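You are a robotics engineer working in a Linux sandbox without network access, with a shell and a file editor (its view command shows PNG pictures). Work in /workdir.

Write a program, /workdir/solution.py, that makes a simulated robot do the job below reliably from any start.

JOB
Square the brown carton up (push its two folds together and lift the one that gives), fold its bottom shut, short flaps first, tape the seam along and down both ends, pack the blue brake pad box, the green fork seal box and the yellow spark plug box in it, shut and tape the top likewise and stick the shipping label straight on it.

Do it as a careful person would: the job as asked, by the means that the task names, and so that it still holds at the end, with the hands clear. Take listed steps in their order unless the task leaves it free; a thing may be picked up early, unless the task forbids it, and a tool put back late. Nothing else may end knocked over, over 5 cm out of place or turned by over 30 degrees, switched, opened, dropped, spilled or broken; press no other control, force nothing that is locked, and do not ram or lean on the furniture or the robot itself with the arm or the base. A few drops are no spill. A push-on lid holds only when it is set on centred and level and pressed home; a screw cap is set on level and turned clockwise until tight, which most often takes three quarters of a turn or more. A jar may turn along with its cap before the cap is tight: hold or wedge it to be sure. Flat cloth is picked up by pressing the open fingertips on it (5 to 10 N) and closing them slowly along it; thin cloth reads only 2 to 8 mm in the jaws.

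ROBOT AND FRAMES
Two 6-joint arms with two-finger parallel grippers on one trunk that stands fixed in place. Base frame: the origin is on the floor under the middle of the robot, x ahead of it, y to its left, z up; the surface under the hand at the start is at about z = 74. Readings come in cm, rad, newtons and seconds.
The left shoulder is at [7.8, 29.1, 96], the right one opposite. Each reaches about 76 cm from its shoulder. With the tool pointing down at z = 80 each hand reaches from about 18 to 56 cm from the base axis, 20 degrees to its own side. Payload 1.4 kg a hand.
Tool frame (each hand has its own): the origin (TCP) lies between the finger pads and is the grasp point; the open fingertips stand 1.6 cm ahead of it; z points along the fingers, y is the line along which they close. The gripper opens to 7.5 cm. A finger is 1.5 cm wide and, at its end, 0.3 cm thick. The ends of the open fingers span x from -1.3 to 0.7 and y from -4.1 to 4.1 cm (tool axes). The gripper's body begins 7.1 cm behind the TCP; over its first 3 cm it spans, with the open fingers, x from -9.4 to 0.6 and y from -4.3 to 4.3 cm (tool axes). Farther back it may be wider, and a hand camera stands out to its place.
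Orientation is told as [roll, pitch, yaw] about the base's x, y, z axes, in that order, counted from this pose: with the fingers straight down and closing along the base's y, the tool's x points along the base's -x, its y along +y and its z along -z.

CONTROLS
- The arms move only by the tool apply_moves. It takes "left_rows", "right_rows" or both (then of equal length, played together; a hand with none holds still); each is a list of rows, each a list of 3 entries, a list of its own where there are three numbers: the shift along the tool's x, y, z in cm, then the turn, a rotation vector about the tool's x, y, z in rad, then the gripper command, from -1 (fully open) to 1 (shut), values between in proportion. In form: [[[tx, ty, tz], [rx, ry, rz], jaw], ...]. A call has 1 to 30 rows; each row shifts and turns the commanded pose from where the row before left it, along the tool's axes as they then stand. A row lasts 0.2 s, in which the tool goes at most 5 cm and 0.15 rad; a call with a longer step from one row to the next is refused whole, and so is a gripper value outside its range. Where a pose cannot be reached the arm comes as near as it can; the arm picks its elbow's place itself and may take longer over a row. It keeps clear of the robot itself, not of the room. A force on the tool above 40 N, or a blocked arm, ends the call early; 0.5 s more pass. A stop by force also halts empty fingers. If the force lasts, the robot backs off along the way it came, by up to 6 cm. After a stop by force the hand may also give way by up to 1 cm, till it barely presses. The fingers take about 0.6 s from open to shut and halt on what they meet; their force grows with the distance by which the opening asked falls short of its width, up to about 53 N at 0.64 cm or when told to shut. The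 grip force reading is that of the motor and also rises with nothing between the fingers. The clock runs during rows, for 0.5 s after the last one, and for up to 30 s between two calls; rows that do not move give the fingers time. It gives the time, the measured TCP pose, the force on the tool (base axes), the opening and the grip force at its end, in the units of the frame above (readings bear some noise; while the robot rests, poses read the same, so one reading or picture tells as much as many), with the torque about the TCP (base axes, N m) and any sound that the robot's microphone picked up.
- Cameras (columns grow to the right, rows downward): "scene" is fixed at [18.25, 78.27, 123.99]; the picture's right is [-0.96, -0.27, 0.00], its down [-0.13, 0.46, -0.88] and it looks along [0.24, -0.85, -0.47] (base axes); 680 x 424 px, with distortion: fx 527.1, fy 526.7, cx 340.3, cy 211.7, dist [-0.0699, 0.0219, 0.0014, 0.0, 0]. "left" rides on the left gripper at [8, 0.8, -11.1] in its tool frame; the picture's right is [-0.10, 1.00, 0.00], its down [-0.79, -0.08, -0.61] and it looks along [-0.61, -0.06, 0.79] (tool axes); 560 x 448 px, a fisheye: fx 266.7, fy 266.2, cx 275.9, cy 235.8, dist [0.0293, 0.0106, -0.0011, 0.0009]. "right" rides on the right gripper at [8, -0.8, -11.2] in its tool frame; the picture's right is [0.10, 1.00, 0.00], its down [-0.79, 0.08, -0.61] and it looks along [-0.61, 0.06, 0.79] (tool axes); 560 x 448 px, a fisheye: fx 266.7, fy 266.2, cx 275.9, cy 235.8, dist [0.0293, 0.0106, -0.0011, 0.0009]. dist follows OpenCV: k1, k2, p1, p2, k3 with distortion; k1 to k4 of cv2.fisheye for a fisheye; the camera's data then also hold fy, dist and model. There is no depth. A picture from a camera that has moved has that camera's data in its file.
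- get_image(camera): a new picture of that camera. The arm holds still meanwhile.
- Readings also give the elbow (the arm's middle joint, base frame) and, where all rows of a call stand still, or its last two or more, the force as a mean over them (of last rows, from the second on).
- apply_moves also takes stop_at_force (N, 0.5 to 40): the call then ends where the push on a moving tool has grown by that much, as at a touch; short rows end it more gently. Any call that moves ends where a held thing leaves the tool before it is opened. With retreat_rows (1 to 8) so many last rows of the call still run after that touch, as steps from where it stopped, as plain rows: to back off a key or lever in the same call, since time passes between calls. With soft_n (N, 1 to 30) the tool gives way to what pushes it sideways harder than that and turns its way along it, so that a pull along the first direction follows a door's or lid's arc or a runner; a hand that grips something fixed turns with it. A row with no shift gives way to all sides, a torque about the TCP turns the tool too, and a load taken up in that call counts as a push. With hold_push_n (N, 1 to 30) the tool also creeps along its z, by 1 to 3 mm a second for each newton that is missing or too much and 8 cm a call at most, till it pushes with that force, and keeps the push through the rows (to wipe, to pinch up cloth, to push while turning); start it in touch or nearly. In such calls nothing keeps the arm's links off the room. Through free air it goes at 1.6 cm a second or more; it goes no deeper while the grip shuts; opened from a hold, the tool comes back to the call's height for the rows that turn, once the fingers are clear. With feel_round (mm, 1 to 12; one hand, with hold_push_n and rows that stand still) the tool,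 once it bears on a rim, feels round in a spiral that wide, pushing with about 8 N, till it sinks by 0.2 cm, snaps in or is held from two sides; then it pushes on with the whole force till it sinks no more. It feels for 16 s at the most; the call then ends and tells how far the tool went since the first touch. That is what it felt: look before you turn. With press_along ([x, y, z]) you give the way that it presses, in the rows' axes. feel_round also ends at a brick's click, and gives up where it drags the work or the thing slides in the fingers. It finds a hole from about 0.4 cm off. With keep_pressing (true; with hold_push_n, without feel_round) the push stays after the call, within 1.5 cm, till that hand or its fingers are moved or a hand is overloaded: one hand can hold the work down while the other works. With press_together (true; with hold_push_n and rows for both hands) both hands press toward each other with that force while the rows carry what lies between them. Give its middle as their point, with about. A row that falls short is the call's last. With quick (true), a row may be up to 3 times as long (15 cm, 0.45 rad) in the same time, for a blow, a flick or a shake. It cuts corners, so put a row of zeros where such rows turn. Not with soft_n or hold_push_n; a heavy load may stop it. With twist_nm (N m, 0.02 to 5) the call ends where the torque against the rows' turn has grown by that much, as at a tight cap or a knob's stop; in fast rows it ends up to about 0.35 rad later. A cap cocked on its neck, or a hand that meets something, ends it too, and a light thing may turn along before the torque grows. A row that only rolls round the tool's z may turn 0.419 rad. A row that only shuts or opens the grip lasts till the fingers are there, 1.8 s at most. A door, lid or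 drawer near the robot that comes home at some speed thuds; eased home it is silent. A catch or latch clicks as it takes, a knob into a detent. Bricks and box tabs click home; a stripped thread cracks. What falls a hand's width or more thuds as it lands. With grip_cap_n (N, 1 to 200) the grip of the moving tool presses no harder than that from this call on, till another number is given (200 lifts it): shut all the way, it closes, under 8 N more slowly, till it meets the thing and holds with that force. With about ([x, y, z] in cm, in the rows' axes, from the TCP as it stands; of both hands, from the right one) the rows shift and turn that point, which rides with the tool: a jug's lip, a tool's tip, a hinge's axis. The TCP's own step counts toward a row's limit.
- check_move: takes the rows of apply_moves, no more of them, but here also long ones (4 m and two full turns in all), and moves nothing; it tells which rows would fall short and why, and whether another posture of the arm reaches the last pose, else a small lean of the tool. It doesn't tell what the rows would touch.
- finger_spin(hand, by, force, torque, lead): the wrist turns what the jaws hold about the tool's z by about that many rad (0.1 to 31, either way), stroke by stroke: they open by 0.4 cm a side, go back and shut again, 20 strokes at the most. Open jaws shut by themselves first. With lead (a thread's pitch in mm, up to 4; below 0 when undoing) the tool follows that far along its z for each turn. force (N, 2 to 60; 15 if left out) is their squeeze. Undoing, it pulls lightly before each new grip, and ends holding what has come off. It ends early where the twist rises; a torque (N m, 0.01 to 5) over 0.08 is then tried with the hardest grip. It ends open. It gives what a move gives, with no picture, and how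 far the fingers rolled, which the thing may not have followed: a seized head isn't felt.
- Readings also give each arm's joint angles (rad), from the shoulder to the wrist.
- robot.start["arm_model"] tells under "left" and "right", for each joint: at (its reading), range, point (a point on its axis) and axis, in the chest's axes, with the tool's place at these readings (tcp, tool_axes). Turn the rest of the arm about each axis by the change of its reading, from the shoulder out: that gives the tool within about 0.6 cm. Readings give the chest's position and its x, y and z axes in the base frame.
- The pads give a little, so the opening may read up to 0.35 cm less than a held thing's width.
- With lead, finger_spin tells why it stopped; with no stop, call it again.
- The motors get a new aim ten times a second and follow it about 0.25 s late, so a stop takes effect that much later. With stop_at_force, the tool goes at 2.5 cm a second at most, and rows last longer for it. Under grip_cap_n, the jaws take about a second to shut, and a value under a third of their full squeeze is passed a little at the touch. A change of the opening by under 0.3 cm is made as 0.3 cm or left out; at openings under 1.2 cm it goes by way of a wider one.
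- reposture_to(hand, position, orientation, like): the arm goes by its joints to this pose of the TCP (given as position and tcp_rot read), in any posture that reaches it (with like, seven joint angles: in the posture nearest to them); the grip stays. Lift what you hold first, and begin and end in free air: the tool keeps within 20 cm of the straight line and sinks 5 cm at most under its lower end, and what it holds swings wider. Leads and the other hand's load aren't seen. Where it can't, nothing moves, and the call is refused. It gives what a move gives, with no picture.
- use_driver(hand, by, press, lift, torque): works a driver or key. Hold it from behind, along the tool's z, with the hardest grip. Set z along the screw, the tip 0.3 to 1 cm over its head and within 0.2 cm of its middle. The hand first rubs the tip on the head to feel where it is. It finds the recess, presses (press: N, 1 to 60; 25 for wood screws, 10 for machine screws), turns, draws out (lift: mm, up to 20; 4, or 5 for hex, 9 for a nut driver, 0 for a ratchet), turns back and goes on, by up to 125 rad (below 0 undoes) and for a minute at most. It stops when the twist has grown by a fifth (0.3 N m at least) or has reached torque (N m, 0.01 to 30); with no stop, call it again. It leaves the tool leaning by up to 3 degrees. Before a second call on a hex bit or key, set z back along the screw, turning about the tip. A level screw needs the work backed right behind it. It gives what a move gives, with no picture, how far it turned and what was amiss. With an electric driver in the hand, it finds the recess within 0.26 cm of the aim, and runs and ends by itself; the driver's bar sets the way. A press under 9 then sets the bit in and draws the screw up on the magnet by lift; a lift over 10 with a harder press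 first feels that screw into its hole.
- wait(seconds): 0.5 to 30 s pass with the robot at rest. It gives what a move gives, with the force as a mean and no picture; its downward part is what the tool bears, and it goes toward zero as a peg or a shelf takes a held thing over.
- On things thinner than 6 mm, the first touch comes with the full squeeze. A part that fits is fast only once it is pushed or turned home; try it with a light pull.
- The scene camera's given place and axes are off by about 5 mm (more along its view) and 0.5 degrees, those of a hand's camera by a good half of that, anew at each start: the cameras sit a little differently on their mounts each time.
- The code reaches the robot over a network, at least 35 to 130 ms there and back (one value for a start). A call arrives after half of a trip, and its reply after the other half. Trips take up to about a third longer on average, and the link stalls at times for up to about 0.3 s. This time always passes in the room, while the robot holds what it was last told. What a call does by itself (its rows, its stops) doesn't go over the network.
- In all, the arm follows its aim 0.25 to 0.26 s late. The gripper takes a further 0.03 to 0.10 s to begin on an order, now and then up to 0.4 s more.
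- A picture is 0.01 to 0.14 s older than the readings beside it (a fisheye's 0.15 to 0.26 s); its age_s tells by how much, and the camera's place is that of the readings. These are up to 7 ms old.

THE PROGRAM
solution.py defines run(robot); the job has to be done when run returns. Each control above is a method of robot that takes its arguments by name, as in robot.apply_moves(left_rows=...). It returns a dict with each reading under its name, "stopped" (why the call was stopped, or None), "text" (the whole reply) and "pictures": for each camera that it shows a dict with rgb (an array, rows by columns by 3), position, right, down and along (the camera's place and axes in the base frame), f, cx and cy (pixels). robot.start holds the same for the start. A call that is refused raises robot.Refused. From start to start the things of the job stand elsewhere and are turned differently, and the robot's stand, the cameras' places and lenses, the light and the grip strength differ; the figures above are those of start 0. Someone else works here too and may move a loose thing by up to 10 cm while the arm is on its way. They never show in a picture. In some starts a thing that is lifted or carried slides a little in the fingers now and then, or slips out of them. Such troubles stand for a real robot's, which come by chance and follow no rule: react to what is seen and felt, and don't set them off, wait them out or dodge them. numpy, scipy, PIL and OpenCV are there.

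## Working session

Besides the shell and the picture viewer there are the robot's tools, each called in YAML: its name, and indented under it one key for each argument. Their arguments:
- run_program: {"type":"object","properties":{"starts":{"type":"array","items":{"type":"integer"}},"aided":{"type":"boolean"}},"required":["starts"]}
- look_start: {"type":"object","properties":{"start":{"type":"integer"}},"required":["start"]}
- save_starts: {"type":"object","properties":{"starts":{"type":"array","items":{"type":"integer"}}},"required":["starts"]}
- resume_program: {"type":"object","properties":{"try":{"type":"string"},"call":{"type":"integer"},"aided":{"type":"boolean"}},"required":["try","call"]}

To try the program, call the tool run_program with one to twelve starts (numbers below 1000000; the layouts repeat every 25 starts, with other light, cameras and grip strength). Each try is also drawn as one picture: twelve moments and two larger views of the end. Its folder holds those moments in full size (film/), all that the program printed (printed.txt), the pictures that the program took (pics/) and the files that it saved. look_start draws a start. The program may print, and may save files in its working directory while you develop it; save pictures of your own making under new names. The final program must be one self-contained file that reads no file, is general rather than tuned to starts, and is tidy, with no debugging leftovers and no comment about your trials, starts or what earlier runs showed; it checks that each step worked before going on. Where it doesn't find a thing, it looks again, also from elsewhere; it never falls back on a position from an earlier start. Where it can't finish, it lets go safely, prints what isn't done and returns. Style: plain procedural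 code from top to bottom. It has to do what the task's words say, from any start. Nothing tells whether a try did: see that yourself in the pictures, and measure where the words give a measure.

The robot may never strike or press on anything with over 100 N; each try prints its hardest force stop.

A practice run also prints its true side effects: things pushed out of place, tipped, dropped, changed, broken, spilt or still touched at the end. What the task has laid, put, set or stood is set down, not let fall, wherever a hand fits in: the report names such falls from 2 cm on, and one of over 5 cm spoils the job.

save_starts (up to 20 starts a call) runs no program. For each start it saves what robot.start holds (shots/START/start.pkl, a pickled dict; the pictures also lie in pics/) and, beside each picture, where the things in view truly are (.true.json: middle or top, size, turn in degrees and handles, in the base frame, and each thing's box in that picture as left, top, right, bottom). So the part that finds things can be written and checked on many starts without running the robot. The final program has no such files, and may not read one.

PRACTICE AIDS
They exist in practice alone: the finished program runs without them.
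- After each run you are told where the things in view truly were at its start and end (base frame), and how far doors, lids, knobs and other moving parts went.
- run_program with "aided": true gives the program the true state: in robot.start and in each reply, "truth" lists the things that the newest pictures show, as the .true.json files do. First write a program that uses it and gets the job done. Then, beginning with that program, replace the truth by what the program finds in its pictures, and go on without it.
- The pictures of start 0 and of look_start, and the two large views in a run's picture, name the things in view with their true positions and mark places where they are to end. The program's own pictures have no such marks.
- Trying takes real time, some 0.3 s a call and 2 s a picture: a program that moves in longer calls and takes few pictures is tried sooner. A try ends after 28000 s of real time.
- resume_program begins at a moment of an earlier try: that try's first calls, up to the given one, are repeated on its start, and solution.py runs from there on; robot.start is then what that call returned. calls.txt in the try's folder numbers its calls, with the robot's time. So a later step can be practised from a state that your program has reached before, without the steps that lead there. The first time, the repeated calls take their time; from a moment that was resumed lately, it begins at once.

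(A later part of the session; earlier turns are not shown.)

```bash
cd /workdir && wc -l src/*.py && cat src/f_flaps.py
```

```text
   131 src/a_geom.py
   320 src/b_arm.py
   229 src/c_plan.py
   273 src/c_see.py
    92 src/d_cal.py
   198 src/d_find.py
   306 src/e_carton.py
   180 src/f_flaps.py
   242 src/g_tape.py
   190 src/h_pack.py
   111 src/i_label.py
    67 src/y_run.py
    95 src/z_dev.py
  2434 total


# ---------------------------------------------------------------- folding the flaps

def hinge(flap):
    """The middle of an upper flap's hinge, and the direction into the carton there."""
    c, A, s = panels(STAND, *S.shape)[3 * flap]
    return c + s[0] * EZ, A[:, 2]


def carton_with(angles):
    return panels(S.place, *with_flaps(S.shape, angles))


def note_flaps(angles):
    note_carton(S.place, with_flaps(S.shape, angles))


def on_short_flap(flap, r, angle):
    """The place on a short flap at r from its hinge, a little toward the robot from its middle."""
    middle, inward = hinge(flap)
    return middle + r * (inward * sin(angle) + EZ * cos(angle)) - 3 * EX


def straddle(angle):
    return np.interp(angle, (12, 75, 90, 123, 135, 152), (1.5, 7.2, 7.2, 6.4, 3.8, 2.1))


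def plan_astride(flap, keys, blocks_at, beside_at=None):
    """The right hand's route, by the angle of a short flap, with one fingertip on that flap and the other outside its wall."""
    inward = hinge(flap)[1]
    left = np.sign(inward[1])

    def pose_at(x, angle):
        lean = np.clip(x[1], np.interp(angle, (60, 123), (-15, 5)), 20)
        R = tool(heading(left * inward) - np.interp(angle, (30, 70), (102, 90)), x[0] + np.interp(angle, (-15, 50), (10, 0)), 0, left * lean)
        tip = on_short_flap(flap, np.interp(angle, (50, 90, 123, 135, 152), (5.8, 5.2, 5.7, 4.5, 3.6)), angle)
        return world(at(tip, R, TIP + left * straddle(angle) / 2 * EY))

    return plan("fold a short flap", "right", pose_at, keys, blocks_at, straddle, [(10, 12)], (12, 8), beside_at)


def crimp(route, limit):
    """Take a short flap down into the carton and pinch it toward its wall, so that it springs back to about level."""
    for angle in (106, 123, 135, limit):
        move(v=0.6, n=4, right=route(angle), gap=dict(right=straddle(angle)), push=dict(right=-2.3 * EZ), lenient=2); th('k%d' % angle)
        if norm(miss("right")) > 2.2:
            raise Trouble("a short flap does not give")
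    rest(10)


def uncrimp(route):
    move(n=5, right=route(123), gap=dict(right=straddle(123)), push=dict(right=np.zeros(3)), lenient=2)
    move(v=1, right=route(90), gap=dict(right=straddle(90)), lenient=2)
    move(v=1, right=shifted(route(90), 4 * EZ)); th('free')


def start_left_flap(limit=50):
    """Pinch the left flap and bend it in part of the way. Leaning so, it keeps the carton from buckling when its ends are pushed."""
    to_work((LEFT,) if any(S.shape[2]) else ())
    if S.shape[2][LEFT] > 20 or not floppy(S.shape):
        return
    travel("left", PARK["left"])
    x = plan_pinch("right", LEFT, [carton_with({LEFT: angle}) for angle in (0, limit, limit * 0.6)], -10, (-3, 3))
    pose_at = lambda angle, up=0.0: on_flap(carton_with({LEFT: angle}), LEFT, x, up)
    approach("right", pose_at(0, 4), 3.5, 6 * EZ)
    confirm()
    pinch_flap("right", pose_at(0), 200); th('pinch', ['right'])
    play(dict(right=[pose_at(t) for t in np.linspace(0, limit, 20)]), dict(right=np.tile(-3 * EZ, (20, 1))), lenient=2); th('bent', ['right'])
    rest(5)
    play(dict(right=[pose_at(t) for t in np.linspace(limit, limit * 0.6, 8)]), dict(right=np.zeros(3)), lenient=1); th('back', ['right'])
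    stay("right", gap=dict(right=3.0))
    move(v=1, right=pose_at(limit * 0.6, 4)); th('free', ['right'])
    note_flaps({LEFT: limit * 0.55})


def push_short_flaps(limit, low=125):
    """Push both short flaps over at once, so that the carton is pushed neither away nor askew, and crimp the right one."""
    to_work((LEFT, RIGHT) if any(S.shape[2]) else ())
    flaps, start, fixed = dict(left=LEFT, right=RIGHT), S.shape[2], surroundings("carton")
    blocks_at = lambda angle: fixed + carton_with({LEFT: np.clip(angle, 0, low), RIGHT: max(angle, 0)})

    def left_pose(x, angle):
        out = EZ * sin(angle) - hinge(LEFT)[1] * cos(angle)
        place = on_short_flap(LEFT, np.interp(angle, (0, 60, 120), (5.4, 6, 5.5)), angle) + out * BOARD / 2
        return world(fingertips(place, out, tool(x[0] - 90, x[1] + np.interp(angle, (0, 60, 128), (82, 55, 38)), x[2])))

    routes = dict(left=plan("fold a short flap", "left", left_pose, (low, 100, 70, 50, 30, -15), blocks_at, lambda angle: 0,
                            [(0, 0, 0), (0, 0, 70), (0, 0, -70)], (12, 8, 35), lambda angle: None))
    routes["right"] = plan_astride(RIGHT, (limit, 123, 90, 65, 40, -15), blocks_at, lambda angle: figure("left", routes["left"](min(angle, low)), 0))
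    bent_to = lambda hand, t: t + start[flaps[hand]] * np.clip(1 - t / low, 0, 1)

    def bend(a, b, *hands):
        forces = {h: 3.0 * (way(*hinge(flaps[h])[1]) * cos(bent_to(h, b)) - EZ * sin(bent_to(h, b))) for h in hands}
        paths = {h: [routes[h](bent_to(h, t)) for t in np.linspace(a, b, int((b - a) / 4) + 2)[1:]] for h in hands}
        play(paths, forces, {h: straddle(bent_to(h, b)) for h in hands if h == "right"}, lenient=1); th('a%d' % b)
        if any(miss(h) @ unit(forces[h]) < -2.5 or norm(miss(h)) > 3.5 for h in hands):
            raise Trouble("a short flap does not give")
        note_flaps({flaps[h]: max(start[flaps[h]], 0.58 * bent_to(h, b)) for h in hands})

    approach("right", routes["right"](bent_to("right", -15)), straddle(bent_to("right", -15)), TIP + 2 * EY)
    approach("left", routes["left"](bent_to("left", -15)), 0)
    confirm()
    for a, b in itertools.pairwise((-15, 0, 12, 30, 52, 75, 90)):
        bend(a, b, *HANDS)
    bend(90, low, "left")
    crimp(routes["right"], limit)
    play(dict(left=[routes["left"](t) for t in np.linspace(low, 45, 14)[1:]]), dict(left=np.zeros(3)))
    uncrimp(routes["right"])
    note_flaps({RIGHT: 92})
    survey((LEFT, RIGHT))
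    if min(S.shape[2][LEFT], S.shape[2][RIGHT]) < 52:
        raise Trouble("a short flap has sprung back")


def crimp_left_flap(limit):
    to_work()
    travel("left", PARK["left"])
    fixed = surroundings("carton")
    route = plan_astride(LEFT, (limit, 123, 90), lambda angle: fixed + carton_with({LEFT: angle}))
    approach("right", shifted(route(90), 4 * EZ), straddle(90), TIP - 3 * EY)
    confirm()
    move(v=0.6, right=route(90), push=dict(right=-2.3 * EZ)); th('a90')
    crimp(route, limit)
    uncrimp(route)
    note_flaps({LEFT: 92})


def crease(flap, limit=84):
    """Pinch a long flap's left end and turn it about its hinge, bearing down on the carton meanwhile."""
    to_work((FAR, NEAR))
    start = S.shape[2][flap]
    if start > 36:
        return

    def pose_at(x, angle, back=0.0):
        middle, inward = hinge(flap)
        return world(swung(at(middle + x[1] * EY + x[2] * EZ, tool(-90, x[0]), back * EZ), middle, np.cross(EZ, inward), angle))

    fixed, blocks = surroundings("carton"), S.room["carton"]
    c, A, s = blocks[3 * (2 - flap) + 2]

    def judge(x):
        yield min(10.6 - x[1], x[1] - 9.2, 6.7 - x[2], x[2] - 4.0) * 2
        for angle, back in ((limit, 0), (60, 0), (start, 4.5), (start, 0), (40, 0), (47, 4.5)):
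            near = fixed + [(c, A, s + (1, 0.4, 0.3))] + (blocks[::3] if angle < 70 else [])
            yield 2 * ease("left", pose_at(x, angle, back), near, 3.0 if back else 0.3, touching=True)

    x = decide("crease a long flap", judge, (76, 9.9, 5.4), (12, 0.4, 0.6), -0.6)
    make_room("left", pose_at(x, start), pose_at(x, limit))
    approach("left", pose_at(x, start, 4.5), 3.5)
    confirm()
    move(v=1, left=pose_at(x, start))
    settle("left")
    if not shut("left", 200, 0.1, 0.8):
        raise Trouble("a long flap is not between the fingers")
    p, R = S.aim["left"]
    S.push["left"] = (np.zeros(3), R.T @ (world((hinge(flap)[0] + x[1] * EY, R))[0] - p))
    stay("left", push=dict(left=bearable("left", (p, R), -6 * EZ, 4.5))); th('pinch', ['left'])
    for a, b in itertools.pairwise(np.linspace(start, limit, 6)):
        play(dict(left=[pose_at(x, t) for t in np.linspace(a, b, 6)[1:]]), lenient=2); th('a%d' % b, ['left'])
        if miss("left")[2] > 1.4:
            break
    rest(8)
    play(dict(left=[pose_at(x, t) for t in np.linspace(b, 47, 8)[1:]]), dict(left=S.push["left"][0] / 2), lenient=1); th('back', ['left'])
    stay("left", push=dict(left=np.zeros(3))); th('light', ['left'])
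    stay("left", gap=dict(left=3.0))
    move(v=1, left=pose_at(x, 47, 4.5)); th('free', ['left'])
    note_flaps({flap: 46})
    survey(loose=(FAR, NEAR))
    if S.shape[2][flap] < 36:
        raise Trouble("a long flap has sprung back")


def fold_flaps(limit):
    attempt(start_left_flap)
    attempt(push_short_flaps, limit)
    attempt(crimp_left_flap, limit)
    attempt(crease, NEAR)
    attempt(crease, FAR)
```

```bash
cd /workdir && cat src/e_carton.py
```

```text
# ---------------------------------------------------------------- squaring the carton and turning it over

FAR, LEFT, NEAR, RIGHT = range(4)
STAND = (np.zeros(3), np.column_stack([EZ, EY, -EX]))
TOP = 5.3
STRAIGHT, SHUT = (0, 0, 0, 0), (90, 90, 90, 90)


def world(goal):
    """A pose given from the carton's middle, with z up and y toward its left end, in the robot's frame."""
    G = rot(EZ, heading(S.place[1][:, 1]) - 90)
    return S.place[0] + G @ goal[0], G @ goal[1]


def way(*direction):
    return world((np.zeros(3), np.eye(3)))[1] @ vec(*direction)


def underside():
    """The axes of the lying carton on the bench under its front wall's middle."""
    return within(S.place, 0, cos(S.shape[0]) * WIDE / 2, -sin(S.shape[0]) * WIDE / 2 - BOARD), S.place[1]


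def fetch_flat():
    """Slide the flat carton to its place, with a fingertip of each hand on top of it."""
    start, end = lying(*underside()[0][:2], heading(S.place[1][:, 0]), 2), lying(*S.spot["flat"], 2)
    fixed, routes = surroundings("carton", "table"), {}
    for hand in HANDS:
        def pose_at(hand, x, t, up=0.0):
            place = within(between(start, end, t), -4, 8 * side_of(hand), 0.6 + up)
            return fingertips(place, EZ, tool(heading(place - (6, 30 * side_of(hand), 0)), x[0]))

        x = decide("slide the carton", lambda x: (ease(hand, pose_at(hand, x, t, up), fixed, 0, touching=True) for t in (0, 1) for up in (0, 7)), (25,), (12,))
        routes[hand] = functools.partial(pose_at, hand, x)
    high = 2 + WIDE * sin(S.shape[0])
    make_room("left", routes["left"](0, high))
    for hand in HANDS:
        approach(hand, routes[hand](0, high), 0)
    move(v=0.3, **{h: routes[h](0) for h in HANDS}, lenient=1)
    stay(*HANDS, push={h: -4 * EZ for h in HANDS}, lenient=1); th('on')
    play({h: [routes[h](t) for t in np.linspace(0, 1, 2 + steps(start, end, 0.6, 2))] for h in HANDS}, lenient=2); th('fetched')
    note_carton(end, (2, STRAIGHT, STRAIGHT))
    move(v=1, **{h: routes[h](1, high) for h in HANDS}, push={h: np.zeros(3) for h in HANDS})


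def square_up(gaps):
    """Push the two folds together, lift the right one as it gives, and bend the walls on past square so that they stay so.
    One right finger stands on the bench; the next of the gaps sets how high on the fold the other bears."""
    survey(squares=range(2, 136, 12))
    if 74 < S.shape[0] < 106:
        return
    if S.shape[0] < 20 and norm(underside()[0][:2] - S.spot["flat"][:2]) + 0.3 * abs(wrap(heading(S.place[1][:, 0]) - S.spot["flat"][2])) > 3.5:
        fetch_flat()
        survey(squares=range(2, 136, 12))
    start, gap = max(2.0, S.shape[0]), next(gaps)
    on = lambda point, R, tip: at(within(underside(), *point), underside()[1] @ R, tip)
    fixed = surroundings("carton", "table")
    near = np.interp(norm(within(underside(), 0, -26, 0)[:2] - (6, -30)), (45, 50), (2.5, 4))

    def left_pose(x, y=11.1, up=0.0):
        R = tool(0, x[0], min(x[2], 15), -x[1])
        return on((-near, y, up - 0.6 * R[2, 1]), R, vec(0.6, -0.3, 1.6))

    def right_pose(x, angle, out=0.0, up=0.0):
        R = tool(np.clip(x[1], -30, 0), x[0], -15, 30)
        return on((-near, -11.1 - out - WIDE * cos(angle), (gap + 0.6) * R[2, 1] + up + WIDE * (sin(angle) - sin(2))), R, vec(0.6, gap / 2 + 0.3, 1.6))

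    def nest_pose(x, angle, r=15.2, slid=0.0):
        Q = rot(EX, min(x[1], 90 - angle / 2))
        ridge = vec(1.5 - near, -11 - slid - r * cos(angle), 0.5 + r * sin(angle))
        return on(ridge - Q @ EZ * (0.1 + 1.5 / math.tan(rad(angle / 2))), Q @ tool(0, x[0]), vec(0.6, 0, 1.6))

    slid_to = lambda slid, angle: lying(*within(underside(), 0, -slid, 0)[:2], heading(underside()[1][:, 0]), angle)
    room = lambda slid: clearance(filled([corners(b) for b in panels(slid_to(slid, 135), 135)[3:6]], 1.5), fixed).min()
    slid = next((d for d in range(12) if room(d) > 1.8), 12)
    free = lambda hand, gap, *goals: (ease(hand, goal, fixed, gap, touching=True) for goal in goals)
    try:
        xl = decide("hold the left fold", lambda x: (e + 0.5 for e in free("left", 0, left_pose(x, 12), left_pose(x, 12, 5))), (18, 33, 15), (12, 4, 6))
        xs = decide("slide the carton", lambda x: free("left", 0, left_pose(x, 11 - slid, 1), left_pose(x, 11 - slid, 5)), xl, (15, 10, 6))
        xr = decide("lift the right fold", lambda x: free("right", gap, right_pose(x, start), right_pose(x, start, 1, 3), right_pose(x, 62)), (18, 0), (10, 10))
        xn = decide("bend the walls", lambda x: free("right", 4, nest_pose(x, 68), nest_pose(x, 72, 15.2, slid), nest_pose(x, 80, 19, slid)), (28, 50), (10, 4))
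    except Trouble:
        S.spot["flat"] = S.spot["flat"] + np.clip(vec(47, -22, 0) - S.spot["flat"], -4, 4)
        fetch_flat()
        raise
    nest = functools.partial(nest_pose, xn)
    pushes = lambda left, right: dict(left=underside()[1] @ left, right=underside()[1] @ right)
    span = lambda: norm(where("left") - where("right"))

    def lift(a, b, force):
        f = force * unit(vec(0, LONG + WIDE * cos(b), -WIDE * sin(b) * (b > 10))) + 0.5 * EZ
        play(dict(left=[left_pose(xl)], right=[right_pose(xr, t) for t in np.linspace(a, b, 7)[1:]]), pushes((0, -f[1], -5), f)); th('a%d' % b)
        if miss("right") @ underside()[1][:, 1] > 3.7 or abs(miss("left")[1]) > 2.5:
            raise Trouble("a finger slipped off the carton's fold")

    make_room("left", left_pose(xl, 12, 5))
    approach("left", left_pose(xl, 12, 4), 0)
    approach("right", right_pose(xr, start, 1, 3), gap)
    confirm()
    flat = start < 5
    move(v=1, left=left_pose(xl, 12, 1.2), right=right_pose(xr, start, 1, 1.2))
    settle(*HANDS)
    move(v=0.25, left=left_pose(xl, 12, -0.5), right=right_pose(xr, start, 1, -0.5 * flat), lenient=1)
    move(n=6, left=left_pose(xl), right=right_pose(xr, start), push=pushes((0, -5, -4), (0, 5, -2.5 * flat)), lenient=1); th('in')
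    if miss("left")[2] > 0.6:
        raise Trouble("a finger does not come down beside the carton's fold")
    if flat:
        move(n=4, left=left_pose(xl), right=right_pose(xr, start), push=pushes((0, -11, -5), (0, 11, -1))); th('F')
        wide = span()
        lift(start, 6, 17)
        lift(6, 10, 20)
        lift(10, 26, 15)
        log('span', wide - span())
        if wide - span() < 0.4:
            lift(26, start, 8)
            raise Trouble("the carton's fold does not give")
    for a, b in itertools.pairwise(sorted(t for t in {26 if flat else start, 34, 48, 62} if t >= start)):
        lift(a, b, np.interp(b, (34, 48, 62), (12, 9, 6)))
    move(n=8, right=nest(68), gap=dict(right=4.2), push=dict(right=underside()[1] @ (0, 6, -0.5))); th('nest')
    if miss("right") @ underside()[1][:, 1] < -2.2:
        raise Trouble("the fingers do not get astride the carton's fold")
    move(n=4, left=left_pose(xl, 11.0, 1), right=nest(72), gap=dict(right=3), push=pushes((0, -2, 0), (0, 1.5, -4))); th('up')
    if slid:
        shares = np.linspace(0, 1, slid + 3)
        play(dict(left=[left_pose(xl + t * (xs - xl), 11 - t * slid, 1) for t in shares], right=[nest(72, slid=t * slid) for t in shares]),
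             pushes((0, -4.5, 0), (0, 0.5, -4))); th('slid')

    def sweep(a, b, force):
        f = force * vec(0, cos(b), -sin(b)) + 1.5 * vec(0, sin(b), cos(b))
        play(dict(right=[nest(t, slid=slid) for t in np.linspace(a, b, int((b - a) / 3) + 2)[1:]]), dict(right=underside()[1] @ f)); th('a%d' % b, ['right'])

    sweep(72, 78, 8)
    move(n=3, left=left_pose(xs, 14 - slid, 5), push=dict(left=np.zeros(3)))
    S.room["carton"] = panels(slid_to(slid, 90), 90)
    travel("left", PARK["left"])
    sweep(78, 95, 8)
    sweep(95, 118, 7)
    angle = 118
    while angle < 138 and where("right", vec(0, 0, 1.0))[2] > TABLE + 11.6:
        sweep(angle, angle + 4, 6)
        angle += 4
    rest(8); th('held')
    play(dict(right=[nest(t, 15.2 + 0.06 * (angle - t), slid) for t in np.linspace(angle, 80, 18)]), dict(right=np.zeros(3)))
    move(v=2, right=nest(80, 19, slid)); th('free')
    note_carton(slid_to(slid, 86), (86, STRAIGHT, STRAIGHT))
    survey(squares=range(2, 136, 12))
    if not 74 < S.shape[0] < 106:
        raise Trouble("the carton does not stay square")


def free_place(x, y, yaw, deep):
    """x, y and heading of the carton at a place or to its right, clear of the tray and the feeder."""
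    things = S.room["tray"] + S.room["feeder"] + S.room["label"]
    room = lambda y: clearance(filled([corners((vec(x, y, TABLE), rot(EZ, yaw), vec(11.4, deep / 2, 1)))], 1.5), things).min()
    return vec(x, next((y - d for d in range(14) if room(y - d) > 2.5), y - 14), yaw)


def stood(spot, tipped=0):
    """The carton's pose at x, y and heading, tipped by an angle about its length, away from the robot."""
    along = S.place[1][:, 1]
    return resting((vec(*spot[:2], 0), rot(EZ, spot[2] - heading(along)) @ rot(along, tipped) @ S.place[1]), S.shape)


def shift_carton(end, force=8.0):
    """Clamp the carton's end walls between the hands and take it to another pose.
    It is clamped over its middle as it is to stand, so that its own weight turns it the same way as the hands do."""
    shape, up = S.shape, end[1].T @ EZ
    blocks = panels((np.zeros(3), np.eye(3)), *shape)
    middle = np.average([c for c, _, _ in blocks], axis=0, weights=[s[0] * s[1] for _, _, s in blocks])
    pivot = np.clip(middle + up * 5, -vec(3.6, 0, 5), vec(3.6, 0, 5)) * (1, 0, 1)
    turns = int(abs(S.place[1][2] @ up) < 0.7)
    n = max(4, steps(S.place, end, 1.2, 6))

    def stages():
        """The carton's poses: it is lifted to clear the bench as it turns, and sinks only at the last."""
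        places = [shifted(resting(between(S.place, end, t), shape), EZ) for t in np.linspace(0, 1, n + 1)]
        heights = [within(place, *pivot)[2] for place in places]
        return [S.place] + [shifted(place, vec(-4 * turns * k / n, 0, max(heights[:k + 2]) - heights[k])) for k, place in enumerate(places)] + [end]

    places = stages()
    normal = lambda hand, k: places[k][1][:, 1] * side_of(hand)

    def pose_at(hand, x, k, rolled, off=0.0):
        s, out = side_of(hand), normal(hand, k)
        R = tool(heading(s * out) - 90, x[0] - x[1] * rolled, x[2], -s * x[3])
        return fingertips(within(places[k], *pivot) + out * (LONG / 2 + BOARD + off - pivot[2] / math.tan(rad(shape[0])) * s), out, R, OPEN)

    routes, fixed = {}, surroundings("carton")
    for hand in HANDS:
        def judge(x):
            yield (x[1] - 40) / 35 if turns else 2 - abs(x[1]) / 8
            for k, rolled, off in ((-1, 1, 3), (0, 0, 3), (-2, 1, 0), (0, 0, 0), (-1, 0.2, 3), (n // 2, 0.3, 0), (-2, 0.2, 0)):
                yield ease(hand, pose_at(hand, x, k, rolled, off), fixed + panels(places[k], *shape), OPEN, touching=True)
        routes[hand] = functools.partial(pose_at, hand, decide("clamp the carton", judge, (68, 75, 0, 25) if turns else (35, 0, 0, 25), (15, 20, 15, 10)))
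    force = min(norm(bearable(h, routes[h](k, -k), -force * normal(h, k))) for h in HANDS for k in (0, -1))
    squeeze = lambda k, f: {h: -f * normal(h, k) + 0.5 * EZ * (k not in (0, -1)) for h in HANDS}
    both = lambda *where: {h: routes[h](*where) for h in HANDS}
    make_room("left", routes["left"](0, 0, 3))
    for hand in HANDS:
        approach(hand, routes[hand](0, 0, 3), OPEN, foremost(normal(hand, 0), routes[hand](0, 0)[1], OPEN))
    confirm()
    places = stages()
    move(v=1, **both(0, 0, 0.6))
    settle(*HANDS)
    move(v=0.3, n=4, **both(0, 0), push=squeeze(0, force), lenient=2); th('clamp'); log('force', force)
    play({h: line(routes[h](0, 0), routes[h](1, 0), 2) + [routes[h](k + 1, 0.6 * k / n) for k in range(1, n + 1)] for h in HANDS},
         squeeze(-2, force), lenient=2); th('over')
    note_carton(end, shape)
    rolled = 0.6
    for _ in range(3 * turns):
        rest(1)
        wanted = np.clip(rolled - find_swing(places[-2], within(places[-2], *pivot)) / 65, 0.2, 1)
        if abs(wanted - rolled) < 0.1:
            break
        play({h: [routes[h](-2, t) for t in np.linspace(rolled, wanted, 9)[1:]] for h in HANDS}, lenient=2); th('turned')
        rolled = wanted
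    move(v=0.5, **both(-1, rolled), push=squeeze(-1, force), lenient=2); th('down')
    move(n=4, **both(-1, rolled, 0.4), push=squeeze(-1, 0))
    move(v=1, **both(-1, rolled, 3)); th('free')


def tip_over(wanted):
    """Give the carton a quarter turn, which leaves its x pointing as wanted: up (1), down (-1) or level (0)."""
    if abs(S.place[1][2, 0] - wanted) > 0.5:
        before = S.place
        try:
            survey()
            shift_carton(stood(S.spot["turning"], 90))
            survey()
        except Trouble:
            let_go()
            if S.place is not before and abs(S.place[1][2, 0] - wanted) < 0.5:
                note_carton(resting((S.place[0], rot(S.place[1][:, 1], -90) @ S.place[1]), S.shape), S.shape)
            raise


def stand_up():
    """Turn the lying carton onto the end that points away from the robot; from then on its x points up."""
    attempt(tip_over, -1)
    note_carton((S.place[0], S.place[1] @ rot(EY, 180)), (180 - S.shape[0], S.shape[2], S.shape[1]))


def on_flap(blocks, flap, x, up=0.0):
    """The pose for pinching an upper flap's edge: the pitch along the flap, and how far along from its middle."""
    c, A, _ = blocks[3 * flap + 2]
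    u, along = A.T[:2]
    return c + (FLAP / 2 - 1.5 + up) * u + x[1] * along, np.column_stack([along, np.cross(u, along), u]) @ tool(0, x[0])


def plan_pinch(hand, flap, stages, seed, bounds, beside=None):
    """How a hand can keep pinching a flap while the carton goes through stages, each given by its blocks."""
    fixed = surroundings("carton")

    def judge(x):
        yield min(x[1] - min(bounds), max(bounds) - x[1]) / 2
        for blocks, up in [(stages[0], 4), (stages[-1], 4)] + [(blocks, 0) for blocks in stages]:
            yield ease(hand, on_flap(blocks, flap, x, up), fixed + blocks[:3 * flap + 2] + blocks[3 * flap + 3:], 3.0, beside and beside(blocks), True)

    return decide("pinch a flap", judge, (seed, np.mean(bounds)), (25, 2))


def pinch_flap(hand, goal, force=25):
    move(v=1, **{hand: goal})
    settle(hand)
    if not shut(hand, force, 0.12, 0.8):
        raise Trouble("a flap is not between the fingers")


def carry_open(end):
    """Pinch the near and the right flap, and by them take the carton to another pose and square it."""
    def stage(t, lift=0.0):
        return panels(shifted(between(S.place, end, t), lift * EZ), S.shape[0] + t * (90 - S.shape[0]), *S.shape[1:])

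    stages = [stage(t) for t in (0, 0.5, 1)]
    xl = plan_pinch("left", NEAR, stages, 35, (-9.5, -4))
    xr = plan_pinch("right", RIGHT, stages, 15, (0, 6.5), lambda blocks: figure("left", on_flap(blocks, NEAR, xl), 3.0))
    poses = lambda t, lift=0.0, up=0.0: dict(left=on_flap(stage(t, lift), NEAR, xl, up), right=on_flap(stage(t, lift), RIGHT, xr, up))
    make_room("left", poses(0, up=4)["left"])
    for hand in HANDS:
        approach(hand, poses(0, up=4)[hand], 3.5)
    confirm()
    for hand in HANDS:
        pinch_flap(hand, poses(0)[hand])
    th('pinch')
    path = [poses(0, 0.6)] + [poses(t, 1.2) for t in np.linspace(0, 1, 2 + steps(S.place, end, 0.8, 2.5))] + [poses(1, 0.7)]
    play({hand: [both[hand] for both in path] for hand in HANDS}); th('over')
    settle(*HANDS); th('set')
    move(v=0.3, **poses(1)); th('down')
    stay(*HANDS, gap=dict(left=3.0, right=3.0))
    move(v=1, **poses(1, up=4)); th('free')
    note_carton(end, (90, *S.shape[1:]))


def to_work(loose=()):
    """Look at the standing carton, and take it to its place for work if it is not there or not square."""
    work = S.spot["work"]
    survey(loose)
    for _ in range(3):
        pinchable = abs(S.shape[2][NEAR]) < 20 and S.shape[2][RIGHT] < 30
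        astray = norm(S.place[0][:2] - work[:2]) > 3 or abs(wrap(heading(S.place[1][:, 1]) - work[2])) > 9
        if not (astray or pinchable and floppy(S.shape) and abs(S.shape[0] - 90) > 3):
            return
        (carry_open if pinchable else shift_carton)(stood(work))
        survey(loose)
```

```bash
cd /workdir && cat src/a_geom.py src/b_arm.py
```

```text
import contextlib
import functools
import itertools
import math
import re

import cv2
import numpy as np
from scipy.spatial.distance import cdist
from scipy.spatial.transform import Rotation

HANDS = ("left", "right")
EX, EY, EZ = np.eye(3)
DOWN = np.diag([-1.0, 1.0, -1.0])
rad, deg, norm = math.radians, math.degrees, np.linalg.norm


class Trouble(Exception):
    """A step cannot be done."""


# ---------------------------------------------------------------- geometry
# Lengths are in cm, angles in degrees (joints: radians). A pose is (point, axes);
# a block is (middle, axes, half sizes).

def vec(*a):
    return np.array(a, float)


def unit(v):
    return np.asarray(v, float) / norm(v, axis=-1, keepdims=True)


def sin(degrees):
    return math.sin(rad(degrees))


def cos(degrees):
    return math.cos(rad(degrees))


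def turn(w):
    """Rotation by a rotation vector in degrees."""
    return cv2.Rodrigues(np.radians(np.asarray(w, float)))[0]


def rot(axis, degrees):
    return turn(unit(axis) * degrees)


def turn_of(R):
    return np.degrees(Rotation.from_matrix(R).as_rotvec())


def heading(v):
    return deg(math.atan2(v[1], v[0]))


def wrap(angle, period=360.0):
    return (angle + period / 2) % period - period / 2


def tool(yaw=0.0, pitch=0.0, roll=0.0, side=0.0):
    """Tool axes: fingers down, raised by pitch toward the heading yaw, leant to the left by side, rolled."""
    return rot(EZ, yaw) @ rot(EY, -pitch) @ rot(EX, side) @ rot(EZ, roll) @ DOWN


def at(place, R, point):
    """The pose that puts a point, given in the tool's axes, at a place."""
    return np.asarray(place, float) - R @ np.asarray(point, float), R


def between(a, b, t):
    return a[0] + (b[0] - a[0]) * t, a[1] @ turn(turn_of(a[1].T @ b[1]) * t)


def line(a, b, n):
    return [between(a, b, i / n) for i in range(1, n + 1)]


def steps(a, b, cm, degrees):
    return max(1, math.ceil(max(norm(b[0] - a[0]) / cm, norm(turn_of(a[1].T @ b[1])) / degrees)))


def depth(origin, dirs, blocks):
    """Distance along each ray to the nearest block (inf where there is none)."""
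    best = np.full(len(dirs), np.inf)
    for c, A, s in blocks:
        o, d = (origin - c) @ A, dirs @ A + 1e-12
        t0, t1 = (-s - o) / d, (s - o) / d
        near, far = np.minimum(t0, t1).max(1), np.maximum(t0, t1).min(1)
        best = np.where((near < far) & (near > 0), np.minimum(best, near), best)
    return best


def clearance(points, blocks):
    """Distance from each point to the nearest block (below 0: inside)."""
    c, A, s = (np.array(part) for part in zip(*blocks))
    d = np.abs((points - c[:, None]) @ A) - s[:, None]
    return (np.sqrt((np.maximum(d, 0) ** 2).sum(2)) + np.minimum(d.max(2), 0)).min(0)


def within(frame, *point):
    return frame[0] + frame[1] @ vec(*point)


def upright(x, y, yaw, z):
    return vec(x, y, z), rot(EZ, yaw)


def carried(frame, blocks):
    return [(within(frame, *c), frame[1] @ A, s) for c, A, s in blocks]


def corners(*blocks):
    return np.vstack([c + (np.array(list(itertools.product((-1, 1), repeat=3))) * s) @ A.T for c, A, s in blocks])


def swung(goal, hinge, axis, angle):
    Q = rot(axis, angle)
    return hinge + Q @ (goal[0] - hinge), Q @ goal[1]


def shifted(goal, by):
    return goal[0] + by, goal[1]


def block(x, y, z):
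    """The upright block between these bounds."""
    bounds = np.array([x, y, z], float)
    return bounds.mean(1), np.eye(3), (bounds[:, 1] - bounds[:, 0]) / 2


# ---------------------------------------------------------------- the arms

LIMITS = np.array([[-2.583, 3.019], [-1.536, 2.059], [0.035, 3.054], [-1.536, 1.536], [0.035, 3.107], [-2.059, 2.059]])
UPPER, FORE, CRANK = 26.4, math.hypot(24.5, 6.0), math.atan2(6.0, 24.5)
STIFFNESS = vec(80, 80, 80, 10, 10, 10)                     # of the motors, N m per rad
FLEX = np.radians([0.05, 0.045, 0.08, 0.32, 0.6, 0.5])      # behind the motors, rad per N m
BACKLASH = np.radians([0.16, 0.08, 0.04, 0.03, 0.08, 0.09])
SAG = np.radians([0, -0.1, -0.2, 0, 0, 0])
TIP = vec(-0.2, 0, 1.6)
OPEN = 7.5


class S:
    """What the program keeps between its steps."""
    robot = last = None
    cal = {}    # per camera: errors of the arm's base (6), its joints (6) and the camera's mount (6)
    cmd = {}    # pose last commanded, as the motors count it
    aim = {}    # true pose last wanted
    lag = {}    # side of each joint's friction band, -1 to 1
    trim = {}   # joint offsets that make up for what is left of the sag
    push = {}   # force that the hand is to exert, and where (tool axes)
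    load = {}   # weight that the hand carries, and where (tool axes)
    gap = {}    # opening last asked for
    held = {}   # points of what the hand carries (tool axes)
    thing = {}  # name of what the hand carries
    room = {}   # blocks of each thing to keep clear of
    white = {}  # tint of the bench in each camera
    eye = {}    # a picture by each hand's camera, for planning where to look from
    spot = {}   # x, y and heading of each loose thing where it was last seen or set down
    size = {}   # length, width and height of each box as it lies
    lost = set(HANDS)       # the hands whose commanded pose is not known for sure
    heard = []  # sounds since the list was last emptied
    grip = None             # where and how the carried thing is held
    place = shape = None    # the carton's pose; its corner angle and the angles of its lower and upper flaps


def side_of(hand):
    return 1 if hand == "left" else -1


def fk(hand, q):
    """Tool pose as the motors count it, and the six joints' points and axes."""
    s = side_of(hand)
    p, R, points, axes = vec(6, 30 * s, 96), np.eye(3), [], []
    for axis, angle, link in zip((-s * EZ, EY, EY, EY, s * EX, s * EZ), np.degrees(q) - (0, 0, 90, 90, 90, 0),
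                                 ((2, 0, 0), (0, 0, UPPER), (24.5, 0, 6), (0, 0, -7.4), (0, 0, 0), (-4.4, 0, -16.63))):
        points.append(p)
        axes.append(R @ axis)
        R = R @ turn(axis * angle)
        p = p + R @ link
    return p, R @ DOWN, np.array(points), np.array(axes)


def ik(hand, p, R):
    """Joint angles for a pose as the motors count it, and their margin to the limits (below 0: out of reach)."""
    s = side_of(hand)
    w = p - R @ vec(4.4, 0, 16.63) - vec(6, 30 * s, 96)
    yaw = math.atan2(w[1], w[0])
    M = rot(EZ, -deg(yaw)) @ R @ DOWN
    pitch, side, roll = math.atan2(M[0, 2], M[2, 2]), -math.asin(np.clip(M[1, 2], -1, 1)), math.atan2(M[1, 0], M[1, 1])
    r, h = math.hypot(w[0], w[1]) - 2 + 7.4 * math.sin(pitch), w[2] + 7.4 * math.cos(pitch)
    d = math.hypot(r, h)
    bend = math.acos(np.clip((d * d - UPPER**2 - FORE**2) / (2 * UPPER * FORE), -1, 1))
    lift = math.atan2(r, h) - math.atan2(FORE * math.sin(bend), UPPER + FORE * math.cos(bend))
    q = vec(-s * yaw, lift, bend + CRANK, pitch - lift - bend - CRANK + math.pi, math.pi / 2 + s * side, s * roll)
    return q, min(np.min(q - LIMITS[:, 0]), np.min(LIMITS[:, 1] - q), (UPPER + FORE - d) / 10, (math.hypot(w[0], w[1]) - 3) / 15)


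def torques(hand, q, force, point):
    """Joint torques (N m) of a force at a point of the tool."""
    p, R, points, axes = fk(hand, q)
    return (np.cross(p + R @ point - points, force) * axes).sum(1) / 100


def weight(hand, q):
    """Joint torques (N m) of the arm's own weight."""
    p, R, points, axes = fk(hand, q)
    masses = [(1.47, points[1:3].mean(0), 2), (0.98, points[2:4].mean(0), 3), (0.47, points[3], 3),
              (0.4, points[4], 4), (0.8, p + R @ vec(-3, 0, -9), 6)]
    return sum((np.cross(c - points, -0.0981 * m * EZ) * axes).sum(1) * (np.arange(6) < n) for m, c, n in masses)


def friction(q):
    """How far each joint trails its aim; it grows with the weight that the joint bears."""
    fore, hand = math.sin(q[1] + q[2] - CRANK), math.sin(q[1] + q[2] + q[3] - math.pi)
    return np.radians([0.38, 0.3 + 0.11 * abs(6.2 * math.sin(q[1]) + 5.2 * fore - 1.1 * hand), 0.8, 0.6 + 0.5 * abs(hand), 0.75, 0.65])


def effort(hand, q, push=None):
    """Joint torques that the hand's push and its load call for."""
    force, point = S.push[hand] if push is None else push
    return torques(hand, q, force, point) + torques(hand, q, S.load[hand][0] * EZ, S.load[hand][1])


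def bent(hand, q):
    """Motor angles plus the give of the parts behind the motors."""
    return q + FLEX * (weight(hand, q) - effort(hand, q)) - BACKLASH * S.lag[hand]


def calibrated(hand, q, cal):
    """True tool pose for joint angles q."""
    p, R = fk(hand, q + np.radians(cal[6:12]))[:2]
    base, tilt = vec(6, 30 * side_of(hand), 96), turn(cal[3:6])
    return base + cal[:3] + tilt @ (p - base), tilt @ R


def solve(hand, goal):
    """Joint angles for a true tool pose, and their margin to the limits."""
    cal = S.cal[hand]
    base, tilt = vec(6, 30 * side_of(hand), 96), turn(cal[3:6])
    q, margin = ik(hand, base + tilt.T @ (goal[0] - cal[:3] - base), tilt.T @ goal[1])
    q = q - np.radians(cal[6:12])
    return q, min(margin, np.min(q - LIMITS[:, 0]), np.min(LIMITS[:, 1] - q))


def reading(hand, reply=None):
    reply = reply or S.last
    return np.array(reply[hand + "_position"], float), Rotation.from_euler("xyz", reply[hand + "_tcp_rot"]).as_matrix() @ DOWN


def joints(hand):
    return bent(hand, ik(hand, *reading(hand))[0])


def pose(hand):
    return calibrated(hand, joints(hand), S.cal[hand])


def where(hand, point=TIP):
    p, R = pose(hand)
    return p + R @ point


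def opening(hand):
    return S.last[hand + "_finger_gap"]


def hand_parts(goal, gap):
    """The hand as convex sets of points: two fingers, the body, the wrist and the camera."""
    def cuts(*rows):
        return np.array([(x, y, z) for z, xs, ys in rows for x in xs for y in ys], float)
    g, w = gap / 2, 5.9 - 0.15 * gap
    finger = cuts((1.6, (-1.0, 0.6), (g, g + 0.3)), (-1, (-2.6, 0.7), (g, g + 0.75)), (-6.6, (-8.0, 0.7), (g, g + 2.6)))
    parts = [finger, finger * (1, -1, 1), cuts((-7.1, (-9.4, 0.6), (-w, w)), (-10.1, (-9.4, 0.6), (-w, w))),
             cuts((-10, (-7.4, -1.4), (-3, 3)), (-19.5, (-7.4, -1.4), (-3, 3))),
             cuts((-9.8, (7.3, 10.5), (-2.3, 2.3)), (-13.5, (-1.4, 10.5), (-2.3, 2.3)))]
    return [goal[0] + part @ goal[1].T for part in parts]


def skeleton(hand, q):
    """The arm as a line through its shoulder, elbow, crank and two wrist joints to the wrist's motor."""
    points, axes = fk(hand, q)[2:]
    crank = points[2] + rot(axes[2], deg(CRANK) - 90) @ (points[3] - points[2]) * 6 / FORE
    return np.array([*points[1:3], crank, *points[3:5], points[4] + 7 * side_of(hand) * axes[4] + 0.2 * (points[3] - points[4])])


def arm_parts(hand):
    """The arm's links as convex sets of points."""
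    points = skeleton(hand, joints(hand) + np.radians(S.cal[hand][6:12])) + S.cal[hand][:3]
    ball = 4.6 * np.vstack([np.eye(3), -np.eye(3), unit(np.array(np.meshgrid(*[(-1, 1)] * 3)).reshape(3, -1).T)])
    return [np.vstack([a + ball, b + ball]) for a, b in zip(points, points[1:])]


# ---------------------------------------------------------------- moving

def resync(hand):
    """Take the measured pose as the commanded one."""
    S.lag[hand], S.trim[hand], S.push[hand] = np.zeros(6), np.zeros(6), (np.zeros(3), TIP)
    S.cmd[hand], S.aim[hand] = reading(hand), pose(hand)


def regain(*hands):
    """Rows count from the commanded pose; where that is in doubt, send the arm to the pose that it is taken to be."""
    for hand in sorted(S.lost.intersection(hands)):
        p, R = S.cmd[hand]
        with contextlib.suppress(S.robot.Refused):
            S.last = S.robot.reposture_to(hand=hand, position=p.tolist(), orientation=Rotation.from_matrix(R @ DOWN).as_euler("xyz").tolist(),
                                          like=list(S.last[hand + "_joint angles"]))
            S.lost.discard(hand); log_reply()
        log('regain', hand, hand not in S.lost, trail(hand))


def carry(hand, name, points=np.zeros((0, 3)), load=(0.0, TIP)):
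    S.thing[hand], S.held[hand], S.load[hand] = name, points, load


def begin(robot):
    S.robot, S.last = robot, robot.start
    S.cal["scene"] = np.zeros(18)
    for hand in HANDS:
        S.cal[hand] = np.r_[0, 0, 0, 0, -1.0, np.zeros(13)]
        S.gap[hand] = min(OPEN, opening(hand))
        carry(hand, None)
        resync(hand)


def commands(hand, path, push):
    """Commanded poses for a path of true ones: each joint is aimed past its friction, sag and load."""
    (before, room), (f0, point) = solve(hand, S.aim[hand]), S.push[hand]
    forces = push if np.ndim(push) == 2 else np.linspace(f0, f0 if push is None else push, len(path) + 1)[1:]
    solved = [solve(hand, goal) for goal in path]
    if min(margin for _, margin in solved) < min(0.005, room - 0.02):
        log("REACH", hand, *min(((q, m, g[0]) for (q, m), g in zip(solved, path)), key=lambda s: s[1]))
        raise Trouble(f"a place is out of the {hand} hand's reach")
    out = []
    for (q, _), force in zip(solved, forces):
        S.push[hand] = (force, point)
        S.lag[hand] = np.clip(S.lag[hand] + (q - before) / rad(0.25), -1, 1)
        S.trim[hand] = S.trim[hand] * np.exp(-np.abs(q - before) / rad(8))
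        before = q
        c = 2 * q - bent(hand, q) + S.lag[hand] * friction(q) + SAG + S.trim[hand] + effort(hand, q) / STIFFNESS
        c = np.clip(c, LIMITS[:, 0] + 0.01, LIMITS[:, 1] - 0.01)
        c[2] = max(c[2], CRANK + 0.12)
        out.append(fk(hand, c)[:2])
    S.aim[hand] = path[-1]
    return out


def leading(hand, goal, force):
    """The pose to aim for so that the soft arm stands at goal and its fingertips exert a force."""
    q = solve(hand, goal)[0]
    return calibrated(hand, q + torques(hand, q, force, TIP) * (1 / STIFFNESS + FLEX), S.cal[hand])


def bearable(hand, goal, force, lead=7.5):
    """The force, cut down so that the arm does not count as blocked for trailing its aim at the end of a call."""
    return force * min(1, lead / norm(leading(hand, goal, force)[0] - goal[0]))


def play(paths, push=None, gap=None, lenient=0, **options):
    """Run a path of true poses for one hand or both, going over to the given pushes and openings.
    If lenient, it goes on that many times after a stop that has left the hands on their way, pushing a little less."""
    push, gap = push or {}, gap or {}
    n = max(len(path) for path in paths.values())
    aims = {h: (path + [path[-1]] * n)[:n] for h, path in paths.items()}
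    gaps = {h: np.linspace(S.gap[h], gap.get(h, S.gap[h]), n + 1)[1:] for h in paths}
    cmds = {h: commands(h, aims[h], push.get(h)) for h in paths}
    S.gap.update(gap)
    rows, owners = {h: [] for h in paths}, []
    for i in range(n):
        k = max(steps(S.cmd[h], cmds[h][i], 4.85, 8.3) for h in paths)
        owners += [i] * k
        for h in paths:
            for q, Q in line(S.cmd[h], cmds[h][i], k):
                p, R = S.cmd[h]
                t, w = (R.T @ (q - p)).round(2), np.radians(turn_of(R.T @ Q)).round(3)
                t, w = t * (norm(t) > 0.045), w * (norm(w) > 0.0025)
                rows[h].append([t.tolist(), w.tolist(), float(1 - 2 * gaps[h][i] / OPEN)])
                S.cmd[h] = (p + R @ t, R @ turn(np.degrees(w)))
    for k in range(0, len(owners), 30):
        S.last = S.robot.apply_moves(**{h + "_rows": r[k:k + 30] for h, r in rows.items()}, **options)
        log_reply()
        S.heard += re.findall(r"rip|snap|thud", "".join(re.findall(r"heard.*", S.last["text"])))
        stop = S.last["stopped"] or "out of reach" * ("out of reach" in S.last["text"])
        if stop:
            row = re.search(r"row (\d+)", stop)
            reached, wanted = owners[:k + (int(row.group(1)) if row else 30)][-1], dict(S.push)
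            ahead = {h: aims[h][reached:] if h in paths else [S.aim[h]] for h in HANDS}
            for h in HANDS:
                if h in paths and S.thing[h] and "left the tool" in stop:
                    S.spot[S.thing[h]], lenient = vec(*where(h)[:2], 0), 0
                    carry(h, None)
                resync(h)
                S.lost.add(h)
            regain(*HANDS)
            if not (lenient and row) or max(norm(pose(h)[0] - ahead[h][0][0]) for h in HANDS) > 3.5:
                raise Trouble("a move was " + stop)
            S.push.update({h: (0.85 * force, point) for h, (force, point) in wanted.items()})
            return play({h: ahead[h] + ahead[h][-1:] for h in HANDS}, lenient=lenient - 1, **options)


def move(v=4.0, n=1, push=None, gap=None, lenient=0, **goals):
    """Go in a straight line, at v cm a row and in at least n rows."""
    n = max(n, *(steps(S.aim[h], goal, v, min(6.5, 2 + 2 * v)) for h, goal in goals.items()))
    play({h: line(S.aim[h], goal, n) for h, goal in goals.items()}, push, gap, lenient)


def swing(gap=None, **goals):
    """Go through free air by the joints."""
    ends = {h: (solve(h, S.aim[h])[0], solve(h, goal)[0]) for h, goal in goals.items()}
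    n = max(int(np.abs(b - a).max() / 0.085) + 2 for a, b in ends.values())
    play({h: [calibrated(h, a + (b - a) * i / n, S.cal[h]) for i in range(1, n)] + [goals[h]] * 2
          for h, (a, b) in ends.items()}, gap=gap)
    regain(*goals)


def stay(*hands, n=3, push=None, gap=None, **options):
    play({h: [S.aim[h]] * n for h in hands}, push, gap, **options)


def settle(*hands, tol=0.15, rounds=3):
    """Trim away what the hands have fallen short of their aims."""
    for _ in range(rounds):
        todo = [h for h in hands if norm(pose(h)[0] - S.aim[h][0]) > tol or norm(turn_of(pose(h)[1].T @ S.aim[h][1])) > 6 * tol]
        if not todo:
            return
        for h in todo:
            short = solve(h, S.aim[h])[0] - joints(h)
            off = np.abs(short) > np.radians([0.12, 0.12, 0.15, 0.25, 0.25, 0.5])
            S.trim[h] = np.where(off & (S.lag[h] * np.sign(short) > 0.9), S.trim[h] + 0.8 * short, S.trim[h])
            S.lag[h] = np.where(off, np.sign(short), S.lag[h])
        stay(*todo, n=2)


def rest(seconds):
    S.last = S.robot.wait(seconds=seconds)


def miss(hand):
    """How far the point that pushes is from where it should be."""
    return where(hand, S.push[hand][1]) - within(S.aim[hand], *S.push[hand][1])


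def shut(hand, force, thinnest, thickest):
    """Close the fingers; is something of this thickness between them?"""
    stay(hand, n=7, gap={hand: 0}, grip_cap_n=force)
    stay(hand)
    return thinnest <= opening(hand) <= thickest
```

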